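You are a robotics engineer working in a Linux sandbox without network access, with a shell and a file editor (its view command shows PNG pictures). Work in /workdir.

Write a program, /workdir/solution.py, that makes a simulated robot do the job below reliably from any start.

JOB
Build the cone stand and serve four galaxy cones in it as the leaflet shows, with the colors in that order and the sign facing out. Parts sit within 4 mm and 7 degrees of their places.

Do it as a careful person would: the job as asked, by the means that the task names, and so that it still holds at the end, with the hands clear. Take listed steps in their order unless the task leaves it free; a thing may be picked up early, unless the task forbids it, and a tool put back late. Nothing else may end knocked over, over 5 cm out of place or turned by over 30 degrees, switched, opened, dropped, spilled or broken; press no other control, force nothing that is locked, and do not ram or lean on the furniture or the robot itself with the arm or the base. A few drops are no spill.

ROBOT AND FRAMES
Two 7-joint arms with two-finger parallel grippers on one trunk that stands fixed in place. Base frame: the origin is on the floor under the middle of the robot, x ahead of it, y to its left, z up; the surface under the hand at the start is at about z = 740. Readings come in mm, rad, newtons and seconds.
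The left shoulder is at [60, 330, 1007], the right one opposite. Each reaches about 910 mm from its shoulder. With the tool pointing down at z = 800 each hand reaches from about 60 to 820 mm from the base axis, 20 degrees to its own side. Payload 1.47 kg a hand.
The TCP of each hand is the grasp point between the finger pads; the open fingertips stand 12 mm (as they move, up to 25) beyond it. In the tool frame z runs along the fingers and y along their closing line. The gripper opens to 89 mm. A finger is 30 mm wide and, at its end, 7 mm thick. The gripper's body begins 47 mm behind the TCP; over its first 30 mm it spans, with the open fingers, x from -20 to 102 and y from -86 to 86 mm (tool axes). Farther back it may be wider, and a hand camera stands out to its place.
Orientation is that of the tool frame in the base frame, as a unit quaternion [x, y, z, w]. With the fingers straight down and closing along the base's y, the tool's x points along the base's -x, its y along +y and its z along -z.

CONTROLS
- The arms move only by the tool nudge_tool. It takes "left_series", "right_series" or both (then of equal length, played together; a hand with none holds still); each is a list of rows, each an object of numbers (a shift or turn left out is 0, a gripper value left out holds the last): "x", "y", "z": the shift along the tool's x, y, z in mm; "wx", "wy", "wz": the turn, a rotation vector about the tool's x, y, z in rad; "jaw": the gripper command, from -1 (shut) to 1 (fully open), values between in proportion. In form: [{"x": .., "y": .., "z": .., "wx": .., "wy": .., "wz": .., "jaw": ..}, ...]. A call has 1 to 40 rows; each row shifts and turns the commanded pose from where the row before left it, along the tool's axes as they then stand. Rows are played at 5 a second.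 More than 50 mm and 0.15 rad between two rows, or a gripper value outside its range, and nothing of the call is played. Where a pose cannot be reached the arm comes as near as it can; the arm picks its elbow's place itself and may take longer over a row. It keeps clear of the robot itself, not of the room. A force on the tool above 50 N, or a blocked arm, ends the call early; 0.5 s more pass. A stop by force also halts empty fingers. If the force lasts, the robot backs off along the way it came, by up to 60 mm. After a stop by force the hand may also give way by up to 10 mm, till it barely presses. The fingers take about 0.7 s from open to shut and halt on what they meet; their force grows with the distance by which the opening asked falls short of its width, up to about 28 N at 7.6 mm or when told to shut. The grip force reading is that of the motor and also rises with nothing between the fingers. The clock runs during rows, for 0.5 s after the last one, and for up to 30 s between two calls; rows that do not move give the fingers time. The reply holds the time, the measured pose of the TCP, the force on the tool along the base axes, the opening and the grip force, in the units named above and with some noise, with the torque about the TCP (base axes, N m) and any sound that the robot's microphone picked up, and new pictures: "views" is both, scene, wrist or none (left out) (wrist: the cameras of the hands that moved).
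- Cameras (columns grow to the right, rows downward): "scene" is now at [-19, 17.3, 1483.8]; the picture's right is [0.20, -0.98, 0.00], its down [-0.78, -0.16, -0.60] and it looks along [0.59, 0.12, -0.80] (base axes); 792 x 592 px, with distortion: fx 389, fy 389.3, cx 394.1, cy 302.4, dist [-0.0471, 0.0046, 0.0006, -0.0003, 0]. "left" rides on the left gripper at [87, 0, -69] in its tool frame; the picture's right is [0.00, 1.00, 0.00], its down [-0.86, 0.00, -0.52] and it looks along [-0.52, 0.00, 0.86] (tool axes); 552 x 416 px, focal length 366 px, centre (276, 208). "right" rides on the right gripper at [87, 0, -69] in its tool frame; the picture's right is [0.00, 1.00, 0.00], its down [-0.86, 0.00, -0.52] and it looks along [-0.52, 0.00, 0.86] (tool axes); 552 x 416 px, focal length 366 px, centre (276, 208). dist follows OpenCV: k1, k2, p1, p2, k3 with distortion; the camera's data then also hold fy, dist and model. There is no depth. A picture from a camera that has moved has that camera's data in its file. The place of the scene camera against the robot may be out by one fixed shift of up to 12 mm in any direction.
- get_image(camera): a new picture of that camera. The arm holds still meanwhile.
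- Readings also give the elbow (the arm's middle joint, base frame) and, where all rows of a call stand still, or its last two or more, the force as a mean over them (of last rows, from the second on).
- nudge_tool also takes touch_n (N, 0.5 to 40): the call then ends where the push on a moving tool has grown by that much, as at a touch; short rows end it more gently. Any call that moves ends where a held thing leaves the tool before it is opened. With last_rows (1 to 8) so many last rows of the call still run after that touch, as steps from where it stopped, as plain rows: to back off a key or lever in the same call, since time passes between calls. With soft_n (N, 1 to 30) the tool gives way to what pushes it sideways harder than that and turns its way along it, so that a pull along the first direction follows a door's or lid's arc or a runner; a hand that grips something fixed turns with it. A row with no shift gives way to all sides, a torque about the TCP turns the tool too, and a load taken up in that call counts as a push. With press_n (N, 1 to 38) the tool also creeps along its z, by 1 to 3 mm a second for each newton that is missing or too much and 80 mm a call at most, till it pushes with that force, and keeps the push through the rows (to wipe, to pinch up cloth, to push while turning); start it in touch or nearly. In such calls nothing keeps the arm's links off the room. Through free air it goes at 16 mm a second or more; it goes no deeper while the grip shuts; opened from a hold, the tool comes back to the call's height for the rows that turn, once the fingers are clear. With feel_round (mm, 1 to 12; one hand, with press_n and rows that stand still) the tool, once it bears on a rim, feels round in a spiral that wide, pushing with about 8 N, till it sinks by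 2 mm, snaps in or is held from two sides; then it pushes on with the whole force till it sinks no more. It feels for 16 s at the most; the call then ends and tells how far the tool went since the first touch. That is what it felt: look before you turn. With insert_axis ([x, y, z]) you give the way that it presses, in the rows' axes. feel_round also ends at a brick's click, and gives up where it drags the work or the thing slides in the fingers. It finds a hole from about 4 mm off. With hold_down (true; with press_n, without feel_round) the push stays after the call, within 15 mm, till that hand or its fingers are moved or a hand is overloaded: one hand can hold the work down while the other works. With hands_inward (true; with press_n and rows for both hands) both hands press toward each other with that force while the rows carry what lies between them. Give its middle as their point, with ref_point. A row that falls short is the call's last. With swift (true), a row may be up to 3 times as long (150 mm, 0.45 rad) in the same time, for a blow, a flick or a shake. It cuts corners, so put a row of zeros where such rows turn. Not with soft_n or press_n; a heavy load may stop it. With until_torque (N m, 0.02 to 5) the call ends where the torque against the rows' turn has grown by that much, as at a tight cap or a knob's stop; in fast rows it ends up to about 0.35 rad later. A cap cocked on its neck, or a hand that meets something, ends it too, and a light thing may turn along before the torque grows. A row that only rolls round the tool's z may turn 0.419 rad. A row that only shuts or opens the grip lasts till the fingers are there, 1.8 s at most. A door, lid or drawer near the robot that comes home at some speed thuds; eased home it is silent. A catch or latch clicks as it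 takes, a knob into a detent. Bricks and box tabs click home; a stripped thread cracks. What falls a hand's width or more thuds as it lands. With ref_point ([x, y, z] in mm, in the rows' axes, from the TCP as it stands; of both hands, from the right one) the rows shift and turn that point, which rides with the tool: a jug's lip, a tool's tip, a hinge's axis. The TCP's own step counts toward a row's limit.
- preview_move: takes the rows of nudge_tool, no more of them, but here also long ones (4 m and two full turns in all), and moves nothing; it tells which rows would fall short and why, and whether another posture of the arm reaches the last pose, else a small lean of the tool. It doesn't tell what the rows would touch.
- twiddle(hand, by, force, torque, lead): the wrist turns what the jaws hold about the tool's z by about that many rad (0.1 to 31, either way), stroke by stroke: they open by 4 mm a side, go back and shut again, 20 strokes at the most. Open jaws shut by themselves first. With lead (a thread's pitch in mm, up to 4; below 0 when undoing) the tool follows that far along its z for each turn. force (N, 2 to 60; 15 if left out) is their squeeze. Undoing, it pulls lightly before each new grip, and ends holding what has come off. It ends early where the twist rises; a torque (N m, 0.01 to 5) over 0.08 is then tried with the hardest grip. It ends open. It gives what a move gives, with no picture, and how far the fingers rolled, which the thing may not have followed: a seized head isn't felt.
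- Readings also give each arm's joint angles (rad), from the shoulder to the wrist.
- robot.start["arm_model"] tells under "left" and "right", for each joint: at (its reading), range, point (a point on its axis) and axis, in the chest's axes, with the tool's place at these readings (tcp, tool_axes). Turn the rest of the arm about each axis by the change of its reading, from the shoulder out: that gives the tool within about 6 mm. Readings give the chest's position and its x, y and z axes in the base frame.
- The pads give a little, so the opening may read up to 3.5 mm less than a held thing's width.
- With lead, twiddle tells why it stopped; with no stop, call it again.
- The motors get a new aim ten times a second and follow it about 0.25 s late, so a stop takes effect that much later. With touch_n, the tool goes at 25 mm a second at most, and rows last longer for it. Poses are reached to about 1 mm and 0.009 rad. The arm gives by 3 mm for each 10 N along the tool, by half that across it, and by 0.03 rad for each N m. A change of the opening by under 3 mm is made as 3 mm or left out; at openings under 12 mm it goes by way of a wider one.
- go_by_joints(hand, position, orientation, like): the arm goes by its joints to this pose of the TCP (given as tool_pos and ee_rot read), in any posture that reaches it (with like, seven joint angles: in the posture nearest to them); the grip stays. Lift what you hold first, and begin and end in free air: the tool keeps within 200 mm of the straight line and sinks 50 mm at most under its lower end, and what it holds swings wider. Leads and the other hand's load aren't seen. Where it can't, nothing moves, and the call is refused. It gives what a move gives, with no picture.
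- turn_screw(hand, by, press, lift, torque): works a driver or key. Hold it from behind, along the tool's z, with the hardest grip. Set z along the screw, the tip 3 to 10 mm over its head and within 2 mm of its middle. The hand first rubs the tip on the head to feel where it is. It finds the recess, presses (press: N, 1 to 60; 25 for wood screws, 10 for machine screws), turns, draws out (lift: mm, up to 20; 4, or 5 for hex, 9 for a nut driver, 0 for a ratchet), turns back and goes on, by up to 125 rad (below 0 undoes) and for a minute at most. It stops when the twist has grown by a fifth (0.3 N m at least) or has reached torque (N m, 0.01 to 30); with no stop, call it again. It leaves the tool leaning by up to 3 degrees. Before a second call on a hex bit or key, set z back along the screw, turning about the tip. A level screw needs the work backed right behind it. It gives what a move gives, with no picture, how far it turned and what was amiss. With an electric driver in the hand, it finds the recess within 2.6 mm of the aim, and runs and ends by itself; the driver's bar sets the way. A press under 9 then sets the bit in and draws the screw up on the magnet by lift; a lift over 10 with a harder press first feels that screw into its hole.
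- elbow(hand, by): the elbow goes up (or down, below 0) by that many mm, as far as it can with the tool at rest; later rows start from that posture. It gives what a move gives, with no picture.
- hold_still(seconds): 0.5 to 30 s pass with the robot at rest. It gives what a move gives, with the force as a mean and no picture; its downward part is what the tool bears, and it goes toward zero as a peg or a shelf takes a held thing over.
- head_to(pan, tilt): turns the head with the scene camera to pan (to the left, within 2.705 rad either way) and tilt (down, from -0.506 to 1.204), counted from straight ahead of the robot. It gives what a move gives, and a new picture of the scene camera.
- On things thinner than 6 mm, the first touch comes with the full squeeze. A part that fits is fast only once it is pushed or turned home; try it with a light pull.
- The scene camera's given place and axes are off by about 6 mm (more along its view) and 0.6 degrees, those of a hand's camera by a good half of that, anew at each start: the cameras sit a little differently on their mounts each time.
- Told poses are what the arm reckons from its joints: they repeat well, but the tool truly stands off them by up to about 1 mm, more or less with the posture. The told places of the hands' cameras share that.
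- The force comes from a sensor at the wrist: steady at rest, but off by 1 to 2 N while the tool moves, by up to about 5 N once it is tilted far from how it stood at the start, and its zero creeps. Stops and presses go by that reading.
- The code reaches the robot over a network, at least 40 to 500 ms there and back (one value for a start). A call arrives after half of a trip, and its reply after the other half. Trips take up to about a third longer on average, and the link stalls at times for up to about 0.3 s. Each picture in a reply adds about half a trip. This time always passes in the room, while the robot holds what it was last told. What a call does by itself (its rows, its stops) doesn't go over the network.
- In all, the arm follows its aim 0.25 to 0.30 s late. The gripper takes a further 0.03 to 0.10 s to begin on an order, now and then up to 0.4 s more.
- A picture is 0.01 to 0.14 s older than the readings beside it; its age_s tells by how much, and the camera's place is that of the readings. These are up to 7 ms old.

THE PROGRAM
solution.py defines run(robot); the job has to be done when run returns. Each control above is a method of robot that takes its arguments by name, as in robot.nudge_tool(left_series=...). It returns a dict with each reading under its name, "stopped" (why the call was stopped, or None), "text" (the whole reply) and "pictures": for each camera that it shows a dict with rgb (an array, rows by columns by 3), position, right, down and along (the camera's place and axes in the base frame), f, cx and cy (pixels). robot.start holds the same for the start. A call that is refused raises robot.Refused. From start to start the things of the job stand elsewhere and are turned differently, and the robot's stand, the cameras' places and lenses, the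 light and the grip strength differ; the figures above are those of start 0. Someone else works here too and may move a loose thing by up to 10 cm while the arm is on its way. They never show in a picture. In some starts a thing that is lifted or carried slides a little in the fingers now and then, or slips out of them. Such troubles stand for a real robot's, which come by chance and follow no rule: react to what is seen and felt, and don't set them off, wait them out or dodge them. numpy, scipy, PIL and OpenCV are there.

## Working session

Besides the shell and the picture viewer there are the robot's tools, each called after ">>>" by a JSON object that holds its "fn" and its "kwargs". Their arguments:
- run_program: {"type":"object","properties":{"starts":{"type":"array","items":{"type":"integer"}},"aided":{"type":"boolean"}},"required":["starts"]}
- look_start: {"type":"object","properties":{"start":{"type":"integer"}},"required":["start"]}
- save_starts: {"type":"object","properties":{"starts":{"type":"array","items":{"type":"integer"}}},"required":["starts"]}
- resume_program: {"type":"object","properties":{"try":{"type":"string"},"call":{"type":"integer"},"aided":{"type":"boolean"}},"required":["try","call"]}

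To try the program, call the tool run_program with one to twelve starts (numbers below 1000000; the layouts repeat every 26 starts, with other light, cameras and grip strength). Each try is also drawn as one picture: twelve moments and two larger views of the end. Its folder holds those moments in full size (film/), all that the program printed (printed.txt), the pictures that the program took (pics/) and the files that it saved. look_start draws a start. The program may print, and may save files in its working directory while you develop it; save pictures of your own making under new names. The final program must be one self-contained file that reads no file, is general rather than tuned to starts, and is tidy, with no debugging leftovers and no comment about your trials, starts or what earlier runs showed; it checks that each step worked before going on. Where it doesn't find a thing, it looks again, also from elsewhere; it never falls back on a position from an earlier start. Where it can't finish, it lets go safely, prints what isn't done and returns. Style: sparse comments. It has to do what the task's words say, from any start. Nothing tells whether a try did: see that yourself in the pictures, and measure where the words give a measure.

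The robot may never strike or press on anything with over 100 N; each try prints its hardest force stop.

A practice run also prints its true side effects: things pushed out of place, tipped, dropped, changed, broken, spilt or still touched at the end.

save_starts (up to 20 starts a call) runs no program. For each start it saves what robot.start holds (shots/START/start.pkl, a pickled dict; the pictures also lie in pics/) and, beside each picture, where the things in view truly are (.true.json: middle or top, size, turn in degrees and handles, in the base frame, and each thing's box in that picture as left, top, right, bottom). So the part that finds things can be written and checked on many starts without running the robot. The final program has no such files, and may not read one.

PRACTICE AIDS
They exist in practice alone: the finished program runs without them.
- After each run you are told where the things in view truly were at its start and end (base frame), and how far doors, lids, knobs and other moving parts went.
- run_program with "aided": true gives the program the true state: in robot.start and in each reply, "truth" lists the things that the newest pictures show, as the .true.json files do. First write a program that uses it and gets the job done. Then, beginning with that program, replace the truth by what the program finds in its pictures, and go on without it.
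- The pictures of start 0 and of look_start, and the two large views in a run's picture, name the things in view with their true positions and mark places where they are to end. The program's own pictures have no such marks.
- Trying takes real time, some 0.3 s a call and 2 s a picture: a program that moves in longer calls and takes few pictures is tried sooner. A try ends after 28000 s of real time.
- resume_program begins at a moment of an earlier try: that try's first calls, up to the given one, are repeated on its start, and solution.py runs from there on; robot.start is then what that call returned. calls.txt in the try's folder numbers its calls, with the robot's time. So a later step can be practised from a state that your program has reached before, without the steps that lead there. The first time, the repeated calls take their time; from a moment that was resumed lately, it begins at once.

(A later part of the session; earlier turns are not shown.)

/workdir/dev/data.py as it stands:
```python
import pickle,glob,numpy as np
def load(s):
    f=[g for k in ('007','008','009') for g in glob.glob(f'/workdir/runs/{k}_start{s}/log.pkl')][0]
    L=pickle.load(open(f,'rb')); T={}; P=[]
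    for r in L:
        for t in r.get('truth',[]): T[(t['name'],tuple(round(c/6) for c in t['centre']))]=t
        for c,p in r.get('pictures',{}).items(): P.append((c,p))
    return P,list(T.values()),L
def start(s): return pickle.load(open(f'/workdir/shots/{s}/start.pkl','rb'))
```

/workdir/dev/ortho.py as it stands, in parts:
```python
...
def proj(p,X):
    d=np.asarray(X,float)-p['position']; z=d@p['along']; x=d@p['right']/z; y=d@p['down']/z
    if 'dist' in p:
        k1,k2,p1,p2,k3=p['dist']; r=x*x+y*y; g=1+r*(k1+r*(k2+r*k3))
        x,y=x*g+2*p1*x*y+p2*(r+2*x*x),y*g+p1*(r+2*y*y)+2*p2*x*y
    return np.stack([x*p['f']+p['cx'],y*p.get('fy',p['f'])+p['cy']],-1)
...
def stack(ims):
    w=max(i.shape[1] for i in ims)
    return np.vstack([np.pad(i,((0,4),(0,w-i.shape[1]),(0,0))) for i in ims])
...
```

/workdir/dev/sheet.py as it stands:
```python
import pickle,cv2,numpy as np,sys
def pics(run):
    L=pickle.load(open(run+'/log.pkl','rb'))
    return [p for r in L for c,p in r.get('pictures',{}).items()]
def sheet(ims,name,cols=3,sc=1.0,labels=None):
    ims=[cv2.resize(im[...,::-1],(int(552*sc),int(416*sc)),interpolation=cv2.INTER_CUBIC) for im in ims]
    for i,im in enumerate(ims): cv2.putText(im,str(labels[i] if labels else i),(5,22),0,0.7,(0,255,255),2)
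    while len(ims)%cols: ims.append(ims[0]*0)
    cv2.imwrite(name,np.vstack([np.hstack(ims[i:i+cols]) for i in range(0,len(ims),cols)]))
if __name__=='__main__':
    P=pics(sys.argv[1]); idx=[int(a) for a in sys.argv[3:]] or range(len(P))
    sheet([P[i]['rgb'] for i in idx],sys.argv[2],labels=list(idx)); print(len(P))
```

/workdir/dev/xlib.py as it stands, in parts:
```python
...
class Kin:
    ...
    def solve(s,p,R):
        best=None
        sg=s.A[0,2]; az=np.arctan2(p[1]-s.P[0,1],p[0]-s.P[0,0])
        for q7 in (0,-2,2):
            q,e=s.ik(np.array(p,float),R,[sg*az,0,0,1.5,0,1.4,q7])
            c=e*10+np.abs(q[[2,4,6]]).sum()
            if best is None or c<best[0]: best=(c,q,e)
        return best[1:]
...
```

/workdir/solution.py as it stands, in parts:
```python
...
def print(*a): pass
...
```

```bash
mkdir -p /workdir/dev/src; cd /workdir/dev/src; cat > a_geometry.py <<'E'
"""Builds the cone stand and serves four galaxy cones in it. Lengths are in mm."""
import itertools

import cv2
import numpy as np
from scipy.optimize import least_squares, linear_sum_assignment
from scipy.spatial.transform import Rotation

TABLE = 740.0
UP = np.array([0.0, 0.0, 1.0])
HANDS = ("left", "right")


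# ---------------------------------------------------------------- geometry

def unit(v):
    v = np.asarray(v, float)
    return v / np.maximum(np.linalg.norm(v, axis=-1, keepdims=True), 1e-12)


def pose(R=np.eye(3), p=(0, 0, 0)):
    R, p = np.asarray(R, float), np.asarray(p, float)
    T = np.zeros(np.broadcast_shapes(R.shape[:-2], p.shape[:-1]) + (4, 4))
    T[..., :3, :3], T[..., :3, 3], T[..., 3, 3] = R, p, 1
    return T


def shift(x=0, y=0, z=0):
    return pose(p=np.stack(np.broadcast_arrays(x, y, z), -1))


def turn(axis, degrees):
    v = np.radians(np.asarray(degrees, float))[..., None] * np.eye(3)["xyz".index(axis)]
    return pose(Rotation.from_rotvec(v.reshape(-1, 3)).as_matrix().reshape(v.shape + (3,)))


def twist(d):
    return pose(Rotation.from_rotvec(d[3:6]).as_matrix(), d[:3])


def untwist(T):
    return np.r_[T[:3, 3], Rotation.from_matrix(T[:3, :3]).as_rotvec()]


def inverse(T):
    R = np.swapaxes(T[..., :3, :3], -1, -2)
    return pose(R, -(R @ T[..., :3, 3:])[..., 0])


def carry(T, points):
    return np.asarray(points) @ np.swapaxes(T[..., :3, :3], -1, -2) + T[..., None, :3, 3]


def moved(T, by):
    return pose(p=by) @ T


def frame(z, x, p=(0, 0, 0)):
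    z, x = unit(z), np.asarray(x, float)
    x = unit(x - z * (x @ z) + 1e-6 * np.cross(z, [0.3, 0.5, 0.8]))
    return pose(np.c_[x, np.cross(z, x), z], p)


def heading(v):
    return np.degrees(np.arctan2(v[..., 1], v[..., 0]))


def angle(u, v):
    return np.degrees(np.arccos(np.clip((unit(u) * unit(v)).sum(-1), -1, 1)))


def distance(A, B):
    return np.linalg.norm(A[..., :3, 3] - B[..., :3, 3], axis=-1)


def grid(*axes):
    return np.stack(np.meshgrid(*axes, indexing="ij"), -1).reshape(-1, len(axes)).astype(float)


def ring(radius, z=0.0, count=24, x=0.0, y=0.0):
    a = np.arange(count) * 2 * np.pi / count
    return np.c_[x + radius * np.cos(a), y + radius * np.sin(a), np.full(count, z)]


def spaced(low, high, step):
    return np.linspace(low, high, max(2, int(np.ceil((high - low) / step)) + 1))


class Box:
    def __init__(self, x, y, z, corner=0.0):
        self.low, self.high = np.array([x, y, z], float).T
        self.corners = np.unique(np.vstack([
            ring(corner, h, 16, a, b) for a in (x[0] + corner, x[1] - corner)
            for b in (y[0] + corner, y[1] - corner) for h in z]), axis=0)

    def gap(self, points):
        d = np.maximum(self.low - points, points - self.high)
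        return np.linalg.norm(np.maximum(d, 0), axis=-1) + np.minimum(d.max(-1), 0)

    def skin(self, step):
        points = grid(*[spaced(a, b, step) for a, b in zip(self.low, self.high)])
        return points[self.gap(points) > -1e-6]


class Lathe:
    """A convex body of revolution about z, given as (height, radius) pairs."""

    def __init__(self, *profile):
        self.h, self.r = np.array(sorted(profile), float).T
        self.low = np.array([-self.r.max(), -self.r.max(), self.h[0]])
        self.high = np.array([self.r.max(), self.r.max(), self.h[-1]])
        self.corners = np.vstack([ring(r, h, 48) for h, r in profile])

    def gap(self, points):
        r, h = np.hypot(points[..., 0], points[..., 1]), points[..., 2]
        slope = np.diff(self.r) / np.diff(self.h)
        side = ((r[..., None] - self.r[:-1] - slope * (h[..., None] - self.h[:-1])) / np.hypot(1, slope)).max(-1)
        return np.maximum(side, np.maximum(self.h[0] - h, h - self.h[-1]))

    def skin(self, step):
        rings = [(np.interp(h, self.h, self.r), h) for h in spaced(self.h[0], self.h[-1], step)]
        return np.vstack([ring(r, h, max(6, int(6.3 * r / step))) for r, h in rings])
E
cat > b_models.py <<'E'
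# ---------------------------------------------------------------- what the things look like

class Model:
    """solids: convex pieces; shown: those whose outline is matched; rims: (loop, normal, cue) of inner edges."""

    def __init__(self, cue, solids, rims=(), shown=None):
        self.cue, self.solids, self.rims = cue, solids, rims
        self.shown = solids if shown is None else shown
        self.skin = np.vstack([s.skin(5.0) for s in solids])
        self.radius = np.linalg.norm(self.skin, axis=1).max()


def loop(x, y, z):
    return np.array([[x[0], y[0], z], [x[1], y[0], z], [x[1], y[1], z], [x[0], y[1], z]], float)


PILLAR_X, CONE_X, ROW_Y, SLOT_Y = (-148, 148), (-102, -34, 34, 102), 14, -42
RACK_X, WAFER_X, BLOCK_X = (-111, -37, 37, 111), (-35, 1, 37, 73), (-128, -74)
COLOURS = {"blue": (-0.41, -0.86), "pink": (0.44, -0.58), "black": (-0.15, -0.46), "purple": (0.22, -0.90)}
LEAN = np.radians(28.0)
PAGE = frame([-np.cos(LEAN), 0, np.sin(LEAN)], [0, -1, 0], [0, 0, 2])

MODELS = {
    "base": Model("wood", [Box((-170, 170), (-58, 58), (-9, 9), 10)],
                  [(ring(5.5, 9, 24, x, ROW_Y), UP, "dark") for x in PILLAR_X + CONE_X]
                  + [(loop((-45.75, 45.75), (SLOT_Y - 3.5, SLOT_Y + 3.5), 9), UP, "dark")]),
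    "rail": Model("wood", [Box((-165, 165), (-27, 27), (-4, 4), 10)],
                  [(ring(5.6, 4, 24, x), UP, "any") for x in PILLAR_X]
                  + [(ring(20.5, 4, 48, x), UP, "any") for x in CONE_X]),
    "sign": Model("any", [Box((-45, 45), (-3, 3), (-26, 26))], [(loop((-45, 45), (-3, 3), 26), UP, "paper")]),
    "pillar": Model("wood", [Lathe((-33, 11), (-21, 11), (-16, 9)), Lathe((-16, 9), (16, 9)),
                             Lathe((16, 9), (21, 11), (33, 11)),
                             Lathe((-42, 3.8), (-40, 5), (-33, 5)), Lathe((33, 5), (40, 5), (42, 3.8))]),
    "cone": Model("cone", [Lathe((-57.5, 2), (52, 25.2), (57.5, 25.5))], [(ring(25.5, 57.5, 48), UP, "any")]),
    "ball": Model("ball", [Lathe((-22.5, 17), (-17, 24.5), (-10, 25.3), (-2, 25), (5, 23.6), (11, 21), (16, 17.2),
                                 (20, 12.2), (22.5, 7.5))], [(ring(7.2, 22.5, 32), UP, "dark")]),
    "wafer": Model("any", [Lathe((-37.5, 5.5), (37.5, 5.5))], [(ring(5.5, 37.5, 24), UP, "cap")]),
    "cone board": Model("any", [Box((-151, 151), (22, 78), (62, 68), 8), Box((-163, 163), (-86, 86), (0, 6), 8),
                                Box((-151, 151), (22, 78), (6, 12)),
                                *[Box((x - 4, x + 4), (24, 76), (6, 62)) for x in (-146, 146)],
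                                *[Box((x - 5, x + 5), (-81, -17), (6, 26)) for x in (-68, 68)]],
                        [(ring(15.5, 68, 40, x, 50), UP, "any") for x in RACK_X]),
    "topping board": Model("metal", [Box((-158, 130), (2, 78), (6, 9), 10), Box((-163, 163), (-84, 84), (0, 6), 8),
                                     Box((-150, -52), (-65, -31), (6, 16)), Box((-53, 91), (-65, -31), (6, 30)),
                                     Box((135, 157), (-66, 36), (6, 18))],
                           [(ring(5.6, 16, 24, x, -48), UP, "dark") for x in BLOCK_X]),
    "leaflet": Model("paper", [Box((0, 202), (-212, 212), (0, 3))]
                     + [Box((h * np.tan(LEAN), 202), (-212, 212), (h, h + 19)) for h in range(0, 250, 19)],
                     [(carry(PAGE, loop((-212, 212), (0, 297), 0)), PAGE[:3, 2], "paper")], shown=[]),
}
MODELS["pillar"].shown = MODELS["pillar"].solids[:3]
MODELS["cone board"].shown = MODELS["cone board"].solids[:1]
MODELS["topping board"].shown = MODELS["topping board"].solids[:1]


class Thing:
    def __init__(self, kind, T, colour=None):
        self.kind, self.T, self.colour, self.model = kind, T, colour, MODELS[kind]

    def __str__(self):
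        return f"{self.colour} {self.kind}" if self.colour else self.kind

    @property
    def p(self):
        return self.T[:3, 3]

    def at(self, T):
        return Thing(self.kind, T, self.colour)

    def gap(self, points):
        local = (points - self.p) @ self.T[:3, :3]
        return np.min([s.gap(local) for s in self.model.solids], 0)


def clearance(points, things, limit=20.0):
    """Distance of each point from the table and the things, up to a limit."""
    flat = points.reshape(-1, 3)
    gaps = np.minimum(flat[:, 2] - TABLE, limit)
    low, high = flat.min(0), flat.max(0)
    for thing in things:
        extent = carry(thing.T, thing.model.skin)
        a, b = extent.min(0) - limit, extent.max(0) + limit
        if (a < high).all() and (b > low).all():
            near = np.flatnonzero(flat[:, 2] < b[2])
            near = near[((flat[near] > a) & (flat[near] < b)).all(1)]
            gaps[near] = np.minimum(gaps[near], thing.gap(flat[near]))
    return gaps.reshape(points.shape[:-1])


# ---------------------------------------------------------------- the gripper

OPEN = 88.9
CAMERA = frame([-0.517, 0, 0.856], [0, 1, 0], [87, 0, -70])
HAND_BODY = [Box((-22, 22), (-54, 54), (-75, -47)), Box((-30, 30), (-54, 54), (-110, -75)),
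             Box((-38, 38), (-54, 54), (-175, -110)), Box((-57, -30), (-22, 22), (-130, -76)),
             Box((72, 112), (-15, 15), (-112, -62)), Box((38, 75), (-7, 7), (-135, -95))]
HAND_SKIN = np.vstack([box.skin(11.0) for box in HAND_BODY])


def fingertip(gap):
    """How far the fingertips stand beyond the TCP at this opening."""
    return np.sqrt(55.0 ** 2 - (gap / 2 - 9) ** 2) - 30.0


def finger_boxes(gap):
    tip, g = fingertip(gap), gap / 2
    boxes = [((-15.5, 15.5), (g, g + 7), (tip - 18, tip)), ((-15.5, 15.5), (g, g + 10), (tip - 37, tip - 18)),
             ((-15.5, 15.5), (g, g + 18), (tip - 46, tip - 37)), ((-12, 12), (g + 2, g + 26), (tip - 54, tip - 46)),
             ((-12, 12), (g + 2, g + 35), (tip - 64, tip - 54)), ((-7, 7), (g + 10, g + 43), (-90, tip - 64))]
    return [Box(x, sorted(side * np.array(y)), z) for x, y, z in boxes for side in (1, -1)]
E
cat > c_vision.py <<'E'
# ---------------------------------------------------------------- pictures

class View:
    """A picture with its camera. mount is the camera's true place in the frame of its told place."""

    def __init__(self, picture, mount, gap=None):
        self.told = frame(picture["along"], picture["right"], picture["position"])
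        self.mount, self.gap = mount, gap
        self.f = np.array([picture["f"], picture.get("fy", picture["f"])])
        self.centre = np.array([picture["cx"], picture["cy"]]) - 0.5
        rgb = np.ascontiguousarray(picture["rgb"], np.uint8)
        if picture.get("dist") is not None:
            K = np.array([[self.f[0], 0, self.centre[0]], [0, self.f[1], self.centre[1]], [0, 0, 1]])
            rgb = cv2.undistort(rgb, K, np.array(picture["dist"], float))
        self.rgb = cv2.GaussianBlur(rgb.astype(np.float32), (0, 0), 0.6)
        self.size = np.array(rgb.shape[1::-1])
        log = np.log(cv2.GaussianBlur(self.rgb, (0, 0), 0.8) + 4)
        tints = np.dstack([log[..., 0] - log[..., 1], log[..., 1] - log[..., 2], log[..., 1]])
        self.tints = tints - self.table_tint(tints)
        self.maps = {}
        self.free = self.finger_free()

    @staticmethod
    def table_tint(tints):
        samples, usual = tints[::4, ::4].reshape(-1, 3), np.array([0.23, 0.44, 4.97])
        mode = usual
        for _ in range(8):
            w = np.exp(-0.5 * (((samples - mode) / [0.05, 0.07, 0.3]) ** 2).sum(1))
            mode = (w @ samples + 100 * usual) / (w.sum() + 100)
        return mode.astype(np.float32)

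    @property
    def T(self):
        return self.told @ self.mount

    @property
    def tool(self):
        return self.told @ inverse(CAMERA)

    def finger_free(self):
        mask = np.zeros(self.size[::-1], np.uint8)
        if self.gap is not None:
            for box in finger_boxes(self.gap)[:8]:
                corners = self.project(carry(self.tool, box.corners))
                cv2.fillConvexPoly(mask, cv2.convexHull(corners.astype(np.int32)), 1)
            rough = np.allclose(self.mount, np.eye(4))
            mask = cv2.dilate(mask, cv2.getStructuringElement(cv2.MORPH_ELLIPSE, (41, 41) if rough else (11, 11)))
        mask[:3], mask[-3:], mask[:, :3], mask[:, -3:] = 1, 1, 1, 1
        return (1 - mask).astype(np.float32)

    def project(self, points):
        T = self.T
        local = (points - T[:3, 3]) @ T[:3, :3]
        return local[..., :2] / np.maximum(local[..., 2:], 5.0) * self.f + self.centre

    def ray(self, uv):
        d = (np.asarray(uv, float) - self.centre) / self.f
        return unit(np.concatenate([d, np.ones(d.shape[:-1] + (1,))], -1) @ self.T[:3, :3].T)

    def on_level(self, uv, z):
        d, eye = self.ray(uv), self.T[:3, 3]
        return eye + d * ((z - eye[2]) / np.minimum(d[..., 2:], -1e-3))

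    def pick(self, image, uv):
        u, v = np.moveaxis(np.clip(np.rint(uv), 0, self.size - 1).astype(int), -1, 0)
        return image[v, u]

    def cue(self, name):
        """A map that is above 0 on the named material, and about 1 where that is plain."""
        if name not in self.maps:
            a, b, light = np.moveaxis(self.tints, -1, 0)
            red = a - 0.35 * b
            terms = {
                "cone": lambda: [(b + 0.5 * a - 0.34) / 0.12, (0.15 - red - 0.1 * np.minimum(light, 0)) / 0.06],
                "wood": lambda: [(red - 0.07 * np.maximum(light, -0.8) - 0.085) / 0.05, (b + 0.32) / 0.1,
                                 (0.38 - b) / 0.08],
                "ball": lambda: [np.maximum(np.minimum(-b - 0.26, -light - 0.35), np.minimum(-b - 0.3, red - 0.12))
                                 / 0.12],
                "metal": lambda: [(-b - 0.13) / 0.08, (0.06 - red) / 0.05, (light + 0.75) / 0.2],
                "paper": lambda: [(-b - 0.08) / 0.08, (0.04 - red) / 0.05, (light + 0.25) / 0.2],
                "cap": lambda: [(red - 0.12) / 0.06, (b + 0.25) / 0.1],
                "dark": lambda: [-light / 0.4],
            }[name]()
            self.maps[name] = np.min(terms, 0).astype(np.float32)
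        return self.maps[name]

    def hidden(self, points, things):
        """Which points lie behind one of the things."""
        rays = unit(self.T[:3, 3] - points)
        steps = np.r_[2:60:3.0, 60:300:8.0]
        steps = steps[steps < np.linalg.norm(self.T[:3, 3] - points, axis=1).min() - 20]
        if not len(steps):
            return np.zeros(len(points), bool)
        return (clearance(points[:, None] + rays[:, None] * steps[:, None], things, 2.0) < 0).any(1)

    def edges(self, uv, normals, cue, reach):
        """Offset along each normal to the likeliest edge, and that edge's strength."""
        s = np.arange(-reach - 4, reach + 4.1, 0.5)
        at = (uv[:, None] + normals[:, None] * s[:, None]).astype(np.float32)
        rgb = cv2.remap(self.rgb, at, None, cv2.INTER_LINEAR, borderMode=cv2.BORDER_REPLICATE)
        free = cv2.remap(self.free, at, None, cv2.INTER_NEAREST)
        slope = np.linalg.norm(rgb[:, 2:] - rgb[:, :-2], axis=2)
        k = np.arange(7, len(s) - 7)
        peak = (slope[:, k - 1] >= slope[:, k - 2]) & (slope[:, k - 1] > slope[:, k])
        strength = np.tanh(slope[:, k - 1] / (0.12 * rgb[:, k].mean(2) + 4))
        if cue != "any":
            c = cv2.remap(self.cue(cue), at, None, cv2.INTER_LINEAR, borderMode=cv2.BORDER_REPLICATE)
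            c = c if cue == "dark" else np.clip(c, -1.5, 1.5)
            step = (c[:, k - 3] + c[:, k - 6] - c[:, k + 3] - c[:, k + 6]) / 2
            strength = np.sqrt(strength) * np.clip(step / (0.8 if cue == "dark" else 1.4), 0, 1)
        strength = strength * peak * free[:, k]
        best = (strength * np.exp(-0.5 * (s[k] / (0.8 * reach)) ** 2)).argmax(1)
        rows = np.arange(len(uv))
        before, here, after = (slope[rows, k[best] - 1 + i] for i in (-1, 0, 1))
        fine = 0.25 * (before - after) / np.minimum(before - 2 * here + after, -1e-6)
        return s[k[best]] + np.clip(fine, -0.25, 0.25), strength[rows, best]


def trace(points, view, step=3.0):
    """Evenly spaced points along the convex outline of some points, with outward normals in the picture."""
    uv = view.project(points)
    order = cv2.convexHull(uv.astype(np.float32), returnPoints=False)[:, 0]
    order = np.r_[order, order[0]]
    sides = np.diff(uv[order], axis=0)
    ends = np.r_[0, np.cumsum(np.linalg.norm(sides, axis=1))]
    normals = unit(sides[:, ::-1] * [1, -1])
    at = np.arange(step / 2, ends[-1], max(step, ends[-1] / 400))
    i = np.clip(np.searchsorted(ends, at) - 1, 0, len(sides) - 1)
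    depth = np.maximum((points[order] - view.T[:3, 3]) @ view.T[:3, 2], 5.0)
    t = (at - ends[i]) / np.maximum(ends[i + 1] - ends[i], 1e-9)
    t = (t * depth[i] / (t * depth[i] + (1 - t) * depth[i + 1]))[:, None]
    return points[order[i]] * (1 - t) + points[order[i + 1]] * t, normals[i], uv[order]


def outline(thing, view, others=()):
    """The thing's edges that this view should show, as (points, normals, cue) groups."""
    model, groups = thing.model, []
    pieces = [trace(carry(thing.T, s.corners), view) for s in model.shown]
    for i, (points, normals, _) in enumerate(pieces):
        uv, keep = view.project(points) + normals, np.ones(len(points), bool)
        for j, (_, _, hull) in enumerate(pieces):
            if i != j:
                outward = np.diff(hull, axis=0)[:, ::-1] * [1, -1]
                keep &= ((uv[:, None] - hull[:-1]) * outward).sum(2).max(1) > 0
        groups.append((points[keep], normals[keep], model.cue))
    for rim, normal, cue in model.rims:
        rim = carry(thing.T, rim)
        if angle(thing.T[:3, :3] @ normal, view.T[:3, 3] - rim.mean(0)) < 78:
            groups.append((*trace(rim, view, 2.0 if cue == "dark" else 3.0)[:2], cue))
    visible = []
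    for points, normals, cue in groups:
        keep = view.pick(view.free, view.project(points)) > 0
        if keep.any():
            keep[keep] = ~view.hidden(points[keep], others)
        if keep.any():
            visible.append((points[keep], normals[keep], cue))
    return visible


def match(thing, view, others, reach):
    """Edge points of the model, their normals, the offsets to the edges seen, and the strengths of those."""
    groups = outline(thing, view, others)
    if not groups:
        return None
    found = [(points, normals, *view.edges(view.project(points), normals, cue, reach))
             for points, normals, cue in groups]
    return [np.concatenate(column) for column in zip(*found)]


def fit(thing, views, spread, others=(), reaches=(10, 6, 4, 3, 2)):
    """Moves the thing onto the edges seen. spread: how far it may move along and about its own axes (mm, degrees).
    Returns the fitted thing, the share of its edges that were found, and how many were."""
    start, current = thing.T, thing.at(thing.T)
    prior = 1 / np.r_[spread[:3], np.radians(spread[3:]), 0.4] ** 2
    share = count = 0
    for reach in reaches:
        rows, offsets, strengths, weights = [], [], [], []
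        for view in views:
            found = match(current, view, others, reach)
            if found is None:
                continue
            points, normals, offset, strength = found
            local = carry(inverse(current.T), points)
            slopes = [((view.project(carry(current.T @ twist(d * 1e-4), local)) - view.project(points))
                       * normals).sum(1) * 1e4 for d in np.eye(6)]
            rows.append(np.c_[np.transpose(slopes), np.ones(len(points))])
            offsets.append(offset)
            strengths.append(strength)
            weights.append(np.full(len(points), min(1.0, 120 / len(points))))
        if not rows:
            return current, 0.0, 0
        J, offset, strength, weight = map(np.concatenate, (rows, offsets, strengths, weights))
        drift, step = np.r_[untwist(inverse(start) @ current.T), 0], np.zeros(7)
        for scale in np.linspace(reach, max(0.6, reach / 5), 5):
            w = weight * strength / (1 + ((offset - J @ step) / scale) ** 2) ** 2 / max(0.7, reach / 5) ** 2
            step = np.linalg.solve(J.T @ (J * w[:, None]) + np.diag(prior), J.T @ (w * offset) - prior * drift)
        current = current.at(current.T @ twist(step))
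        good = (np.abs(offset - J @ step) < 1.3) & (strength > 0.25)
        share, count = good.mean(), good.sum()
    return current, share, count


def calibrate(base, views):
    """The camera's mount and the base's pose that explain the base's edges in all of one hand's views."""
    sights = []
    for view in views:
        seen, share, count = fit(base, [view], (8, 8, 8, 1.5, 1.5, 2), reaches=(14, 10, 6, 4, 3, 2))
        if share > 0.6 and count > 250:
            points, normals, offset, strength = match(seen, view, (), 2)
            good = strength > 0.25
            target = ((view.project(points) * normals).sum(1) + offset)[good]
            sights.append((view, carry(inverse(seen.T), points[good]), normals[good], target))
    if len(sights) < 3:
        return None
    spread = np.r_[5, 5, 1, 1e-3, 1e-3, 0.05, 4, 4, 4, [0.01] * 3, 0.5, ([0.4] * 3 + [6e-4] * 3) * len(sights)]

    def errors(x):
        d, out = x * spread, [x]
        for i, (view, local, normals, target) in enumerate(sights):
            camera = view.told @ twist(d[13 + 6 * i:19 + 6 * i]) @ twist(d[6:12])
            points = carry(inverse(camera) @ base.T @ twist(d[:6]), local)
            miss = ((points[:, :2] / points[:, 2:] * view.f + view.centre) * normals).sum(1) + d[12] - target
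            out.append(miss / np.sqrt(1 + np.abs(miss) / 0.5) / 0.6)
        return np.concatenate(out)

    d = least_squares(errors, np.zeros(len(spread))).x * spread
    return twist(d[6:12]), base.T @ twist(d[:6])
E
cat > /workdir/dev/lib.py <<'E'
import glob,sys,pickle,time
sys.path.insert(0,'/workdir/dev')
for _f in sorted(glob.glob('/workdir/dev/src/*.py')): exec(compile(open(_f).read(),_f,'exec'))
from data import load,start
from sheet import sheet
def draw(view,things,others=(),sc=2,col=(0,255,0),im=None):
    if im is None: im=cv2.resize(np.clip(view.rgb,0,255).astype(np.uint8),None,fx=sc,fy=sc,interpolation=cv2.INTER_CUBIC)
    for t in things:
        for pts,n,cue in outline(t,view,[o for o in others if o is not t]):
            for u,v in (view.project(pts)+0.5)*sc: 
                if 0<=int(v)<im.shape[0]-1 and 0<=int(u)<im.shape[1]-1: im[int(v):int(v)+2,int(u):int(u)+2]=col
    return im
E
cd /workdir; cat > dev/t_cal.py <<'E'
from lib import *
out={}
for s in range(26):
    P,T,L=load(s); t=[t for t in T if 'base' in t['name']][0]
    base=Thing('base',shift(*t['centre'])@turn('z',t['yaw'])); line=f'{s:2d}'
    for h in HANDS:
        t0=time.time()
        V=[View(p,np.eye(4),OPEN) for c,p in P if c==h]
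        r=calibrate(base,V)
        if r is None: line+=f' {h} none'; continue
        m,B=r; out[s,h]=(m,B)
        d=untwist(m); e=untwist(inverse(base.T)@B)
        v=View([p for c,p in P if c==h][0],m,OPEN)
        res=[]
        for side in (1,-1):
            X=carry(v.tool,np.c_[np.full(9,15.5),side*np.linspace(46,50,9),np.full(9,12.)]); v.free[:]=1
            o,_=v.edges(v.project(X),np.tile([0,-1.],(9,1)),'dark',9); res.append(np.median(o))
            X=carry(v.tool,np.c_[np.linspace(-10,10,9),np.full(9,side*44.45),np.full(9,12.)])
            uv=v.project(X); n=unit((uv[-1]-uv[0])[::-1]*[1,-1]); n=n*np.sign(-side*n[0])
            o,_=v.edges(uv,np.tile(n,(9,1)),'dark',9); res.append(np.median(o))
        line+=f' | {h[0]} m{d[:3].round(1)} {np.degrees(d[3:]).round(2)} b{e[:3].round(1)} f{np.round(res,1)}'
    print(line)
pickle.dump(out,open('/workdir/dev/cal.pkl','wb'))
E
cd dev; time python3 t_cal.py | sed 's/  */ /g'
```

```text
 0 | l m[ 0.5 3.2 -1. ] [ 0.29 0.07 -0.07] b[ 0.5 1.3 -0.1] f[-1.7 -1.8 -1.5 -0.5] | r m[-3. 0.1 3.1] [ 0.16 0.08 -0.12] b[-1.1 0.8 0.7] f[-7.1 -5.7 -6.5 -3.1]
 1 | l m[ 1.1 -0. 1.1] [-0.11 0.65 0.11] b[1.5 0.8 0.1] f[-1.4 -0.8 -3. -3.6] | r m[-2. -2.5 0.2] [-0.15 -0.42 0.23] b[ 1.9 -0.3 0.9] f[-2.1 -2.7 -1.2 0.8]
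 2 | l m[0.3 4.2 5.7] [ 0.33 0.39 -0.27] b[1.1 0.1 0.5] f[-5.5 -2.7 -5.3 -4.9] right none
 3 | l m[-1.1 -0.3 -4.1] [-0.28 -0.29 0.06] b[-0. 0.5 -0.2] f[-4. -1.8 -3.6 -1.5] | r m[-0.3 -0.6 -3.8] [0.01 0.26 0.12] b[ 0.7 1.6 -0.2] f[-4.5 -1.4 -5.7 -4.2]
 4 | l m[ 0. -0.3 -2.8] [-0.29 0.14 -0.05] b[-0.1 0.7 -0.2] f[-2. -1.5 -2.1 -1.2] | r m[0.2 0.8 7.4] [-0.58 -0.29 0.36] b[-0.3 0.2 0.8] f[-4.1 -5. -3.8 -1.1]
 5 | l m[-2.4 2.6 0.9] [ 0.15 -0.09 -0.15] b[-0.3 1.4 -0. ] f[ 0.9 0.6 -0.9 -3. ] | r m[ 1.6 0.3 -4.5] [-0.11 -0.2 -0.09] b[-0. -1.1 -0.3] f[-1. -0.9 -1.4 -0.6]
 6 | l m[ 1.8 1.1 -0.9] [0.02 0.15 0.11] b[-0.4 0.5 -0. ] f[-5. -2.3 -3.4 -2.4] | r m[ 2.7 -2.1 0.5] [ 0.14 -0.05 -0.08] b[-0.4 -0.3 0.1] f[-3.5 -0.9 -3.2 -2.6]
 7 | l m[-0.8 -0.4 2.1] [ 0.23 -0.03 0.05] b[-0.3 0.5 0.2] f[-6.1 -3.5 -5.4 -3.6] | r m[4.1 3. 6.9] [0.15 0.04 0.38] b[-0.1 0. 0.9] f[-5.5 -2.9 -4.9 -5. ]
 8 | l m[-0.7 -4.2 -5. ] [-0.24 -0.21 0.11] b[ 0.4 0.2 -0.2] f[-4.3 -3.5 -3.6 -1. ] | r m[ 3.3 -1.2 3.1] [0.38 0. 0.03] b[0.3 0.4 0.1] f[-3.3 -1.1 -2.2 -3.1]
 9 | l m[ 0.1 4.4 -2.6] [0.04 0.3 0.3 ] b[ 0.1 -0.6 0.2] f[-5.2 -2.7 -5.4 -3. ] right none
10 | l m[ 1.1 -2.3 -3.2] [ 0.14 0.03 -0.07] b[-0.2 0.3 -0.2] f[-3.3 -1.6 -3.7 -2.7] | r m[2.2 2.1 5.3] [ 0. -0.07 -0.03] b[ 0.9 -0.6 0.5] f[-7. -7.9 -6.1 -1.5]
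11 | l m[0.8 3.1 8.7] [-0.13 0.06 -0.09] b[ 0.9 -0.3 0.6] f[-3.6 -2.9 -4.2 -4.1] right none
12 | l m[ 2.1 -0.3 -1.8] [-0.37 0.35 0.06] b[-0.4 1. -0. ] f[-3.6 -2.7 -3.8 -2.5] | r m[-1.9 -0.5 12.6] [0.13 0.02 0.25] b[-0.3 1.2 0.7] f[-4. -4.3 -3.5 -0.7]
13 | l m[-0.9 -2.5 -5. ] [-0.22 -0.04 -0.22] b[-0.1 0.1 -0.3] f[-1.4 -2.2 -2.6 -0.6] | r m[ 0.7 -3. -6.9] [-0.22 -0.53 -0.21] b[-0.2 -0.8 -0.1] f[-0.2 -2.8 -0.6 1.5]
14 | l m[ 0.1 -0.8 -0.4] [-0.21 0.09 0.02] b[0.2 0.6 0.1] f[-4.4 -2.3 -4.3 -3. ] right none
15 | l m[-2.2 3.1 0.6] [ 0.05 -0.13 0.38] b[0. 1.1 0.1] f[-4.6 -2.9 -4.1 -2.8] right none
16 | l m[ 0.6 -2.5 -6.5] [-0.28 0.24 -0.14] b[ 0.3 -0.2 -0.4] f[-0.9 -0.8 -0.6 -1.2] | r m[ 3.1 -2.5 -2. ] [-0. -0.06 -0.18] b[-1.2 -0.2 0. ] f[-4.8 -3.4 -4.4 -2.3]
17 | l m[-0.5 -1.9 -2.2] [-0.28 -0.16 -0.07] b[-0.5 -1.2 -0.2] f[-3.4 -0.9 -3.8 -3.2] right none
18 | l m[-2.2 2.3 -3.4] [0.46 0.38 0.05] b[-0.2 -1.9 -0. ] f[-4.3 -2.2 -3.2 -1.3] | r m[-1.1 2.1 2.2] [-0.08 -0.2 -0.06] b[ 0. -0.2 0.8] f[-4.7 -2.9 -3.7 -2. ]
19 | l m[ 2.2 -3.5 1.2] [ 0.04 0.03 -0.34] b[ 1.6 -0.3 0.1] f[-4.6 -2.3 -4.6 -3.4] right none
20 | l m[0.9 1.1 4.5] [-0.31 0.14 -0.2 ] b[-0.2 0.8 0.4] f[-4.5 -3.7 -4.5 -1.5] | r m[-0.5 -0.7 5.5] [-0.07 0.04 0.06] b[-0.6 -0.5 0.3] f[ 0.3 -2.1 0.2 0.8]
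21 | l m[ 1.5 -1.8 -4.7] [ 0.03 0.07 -0.14] b[ 0.9 -0.5 0.2] f[-2. -1.6 -2.2 -1.1] right none
22 | l m[-2. -1.3 -1.4] [-0.15 0.27 -0.02] b[0. 0.6 0.2] f[-3.4 -3.1 -3.2 -1.3] right none
23 | l m[ 0.7 -1.8 1.8] [ 0.1 -0.2 -0.38] b[1. 0. 0.2] f[-6.5 -3.9 -6.2 -3.2] right none
24 | l m[ 1.8 -2.6 -5.1] [-0.29 0.03 0.15] b[ 0.3 -0.6 -0.1] f[-3.2 -2.2 -3.1 -2.6] right none
25 | l m[-1.5 0.3 2.4] [ 0.24 -0.16 -0.11] b[ 2.2 1.3 -0.1] f[-5.6 -3.2 -7.6 -3.6] right none
real	0m37.692s
user	0m46.238s
sys	0m2.629s
```

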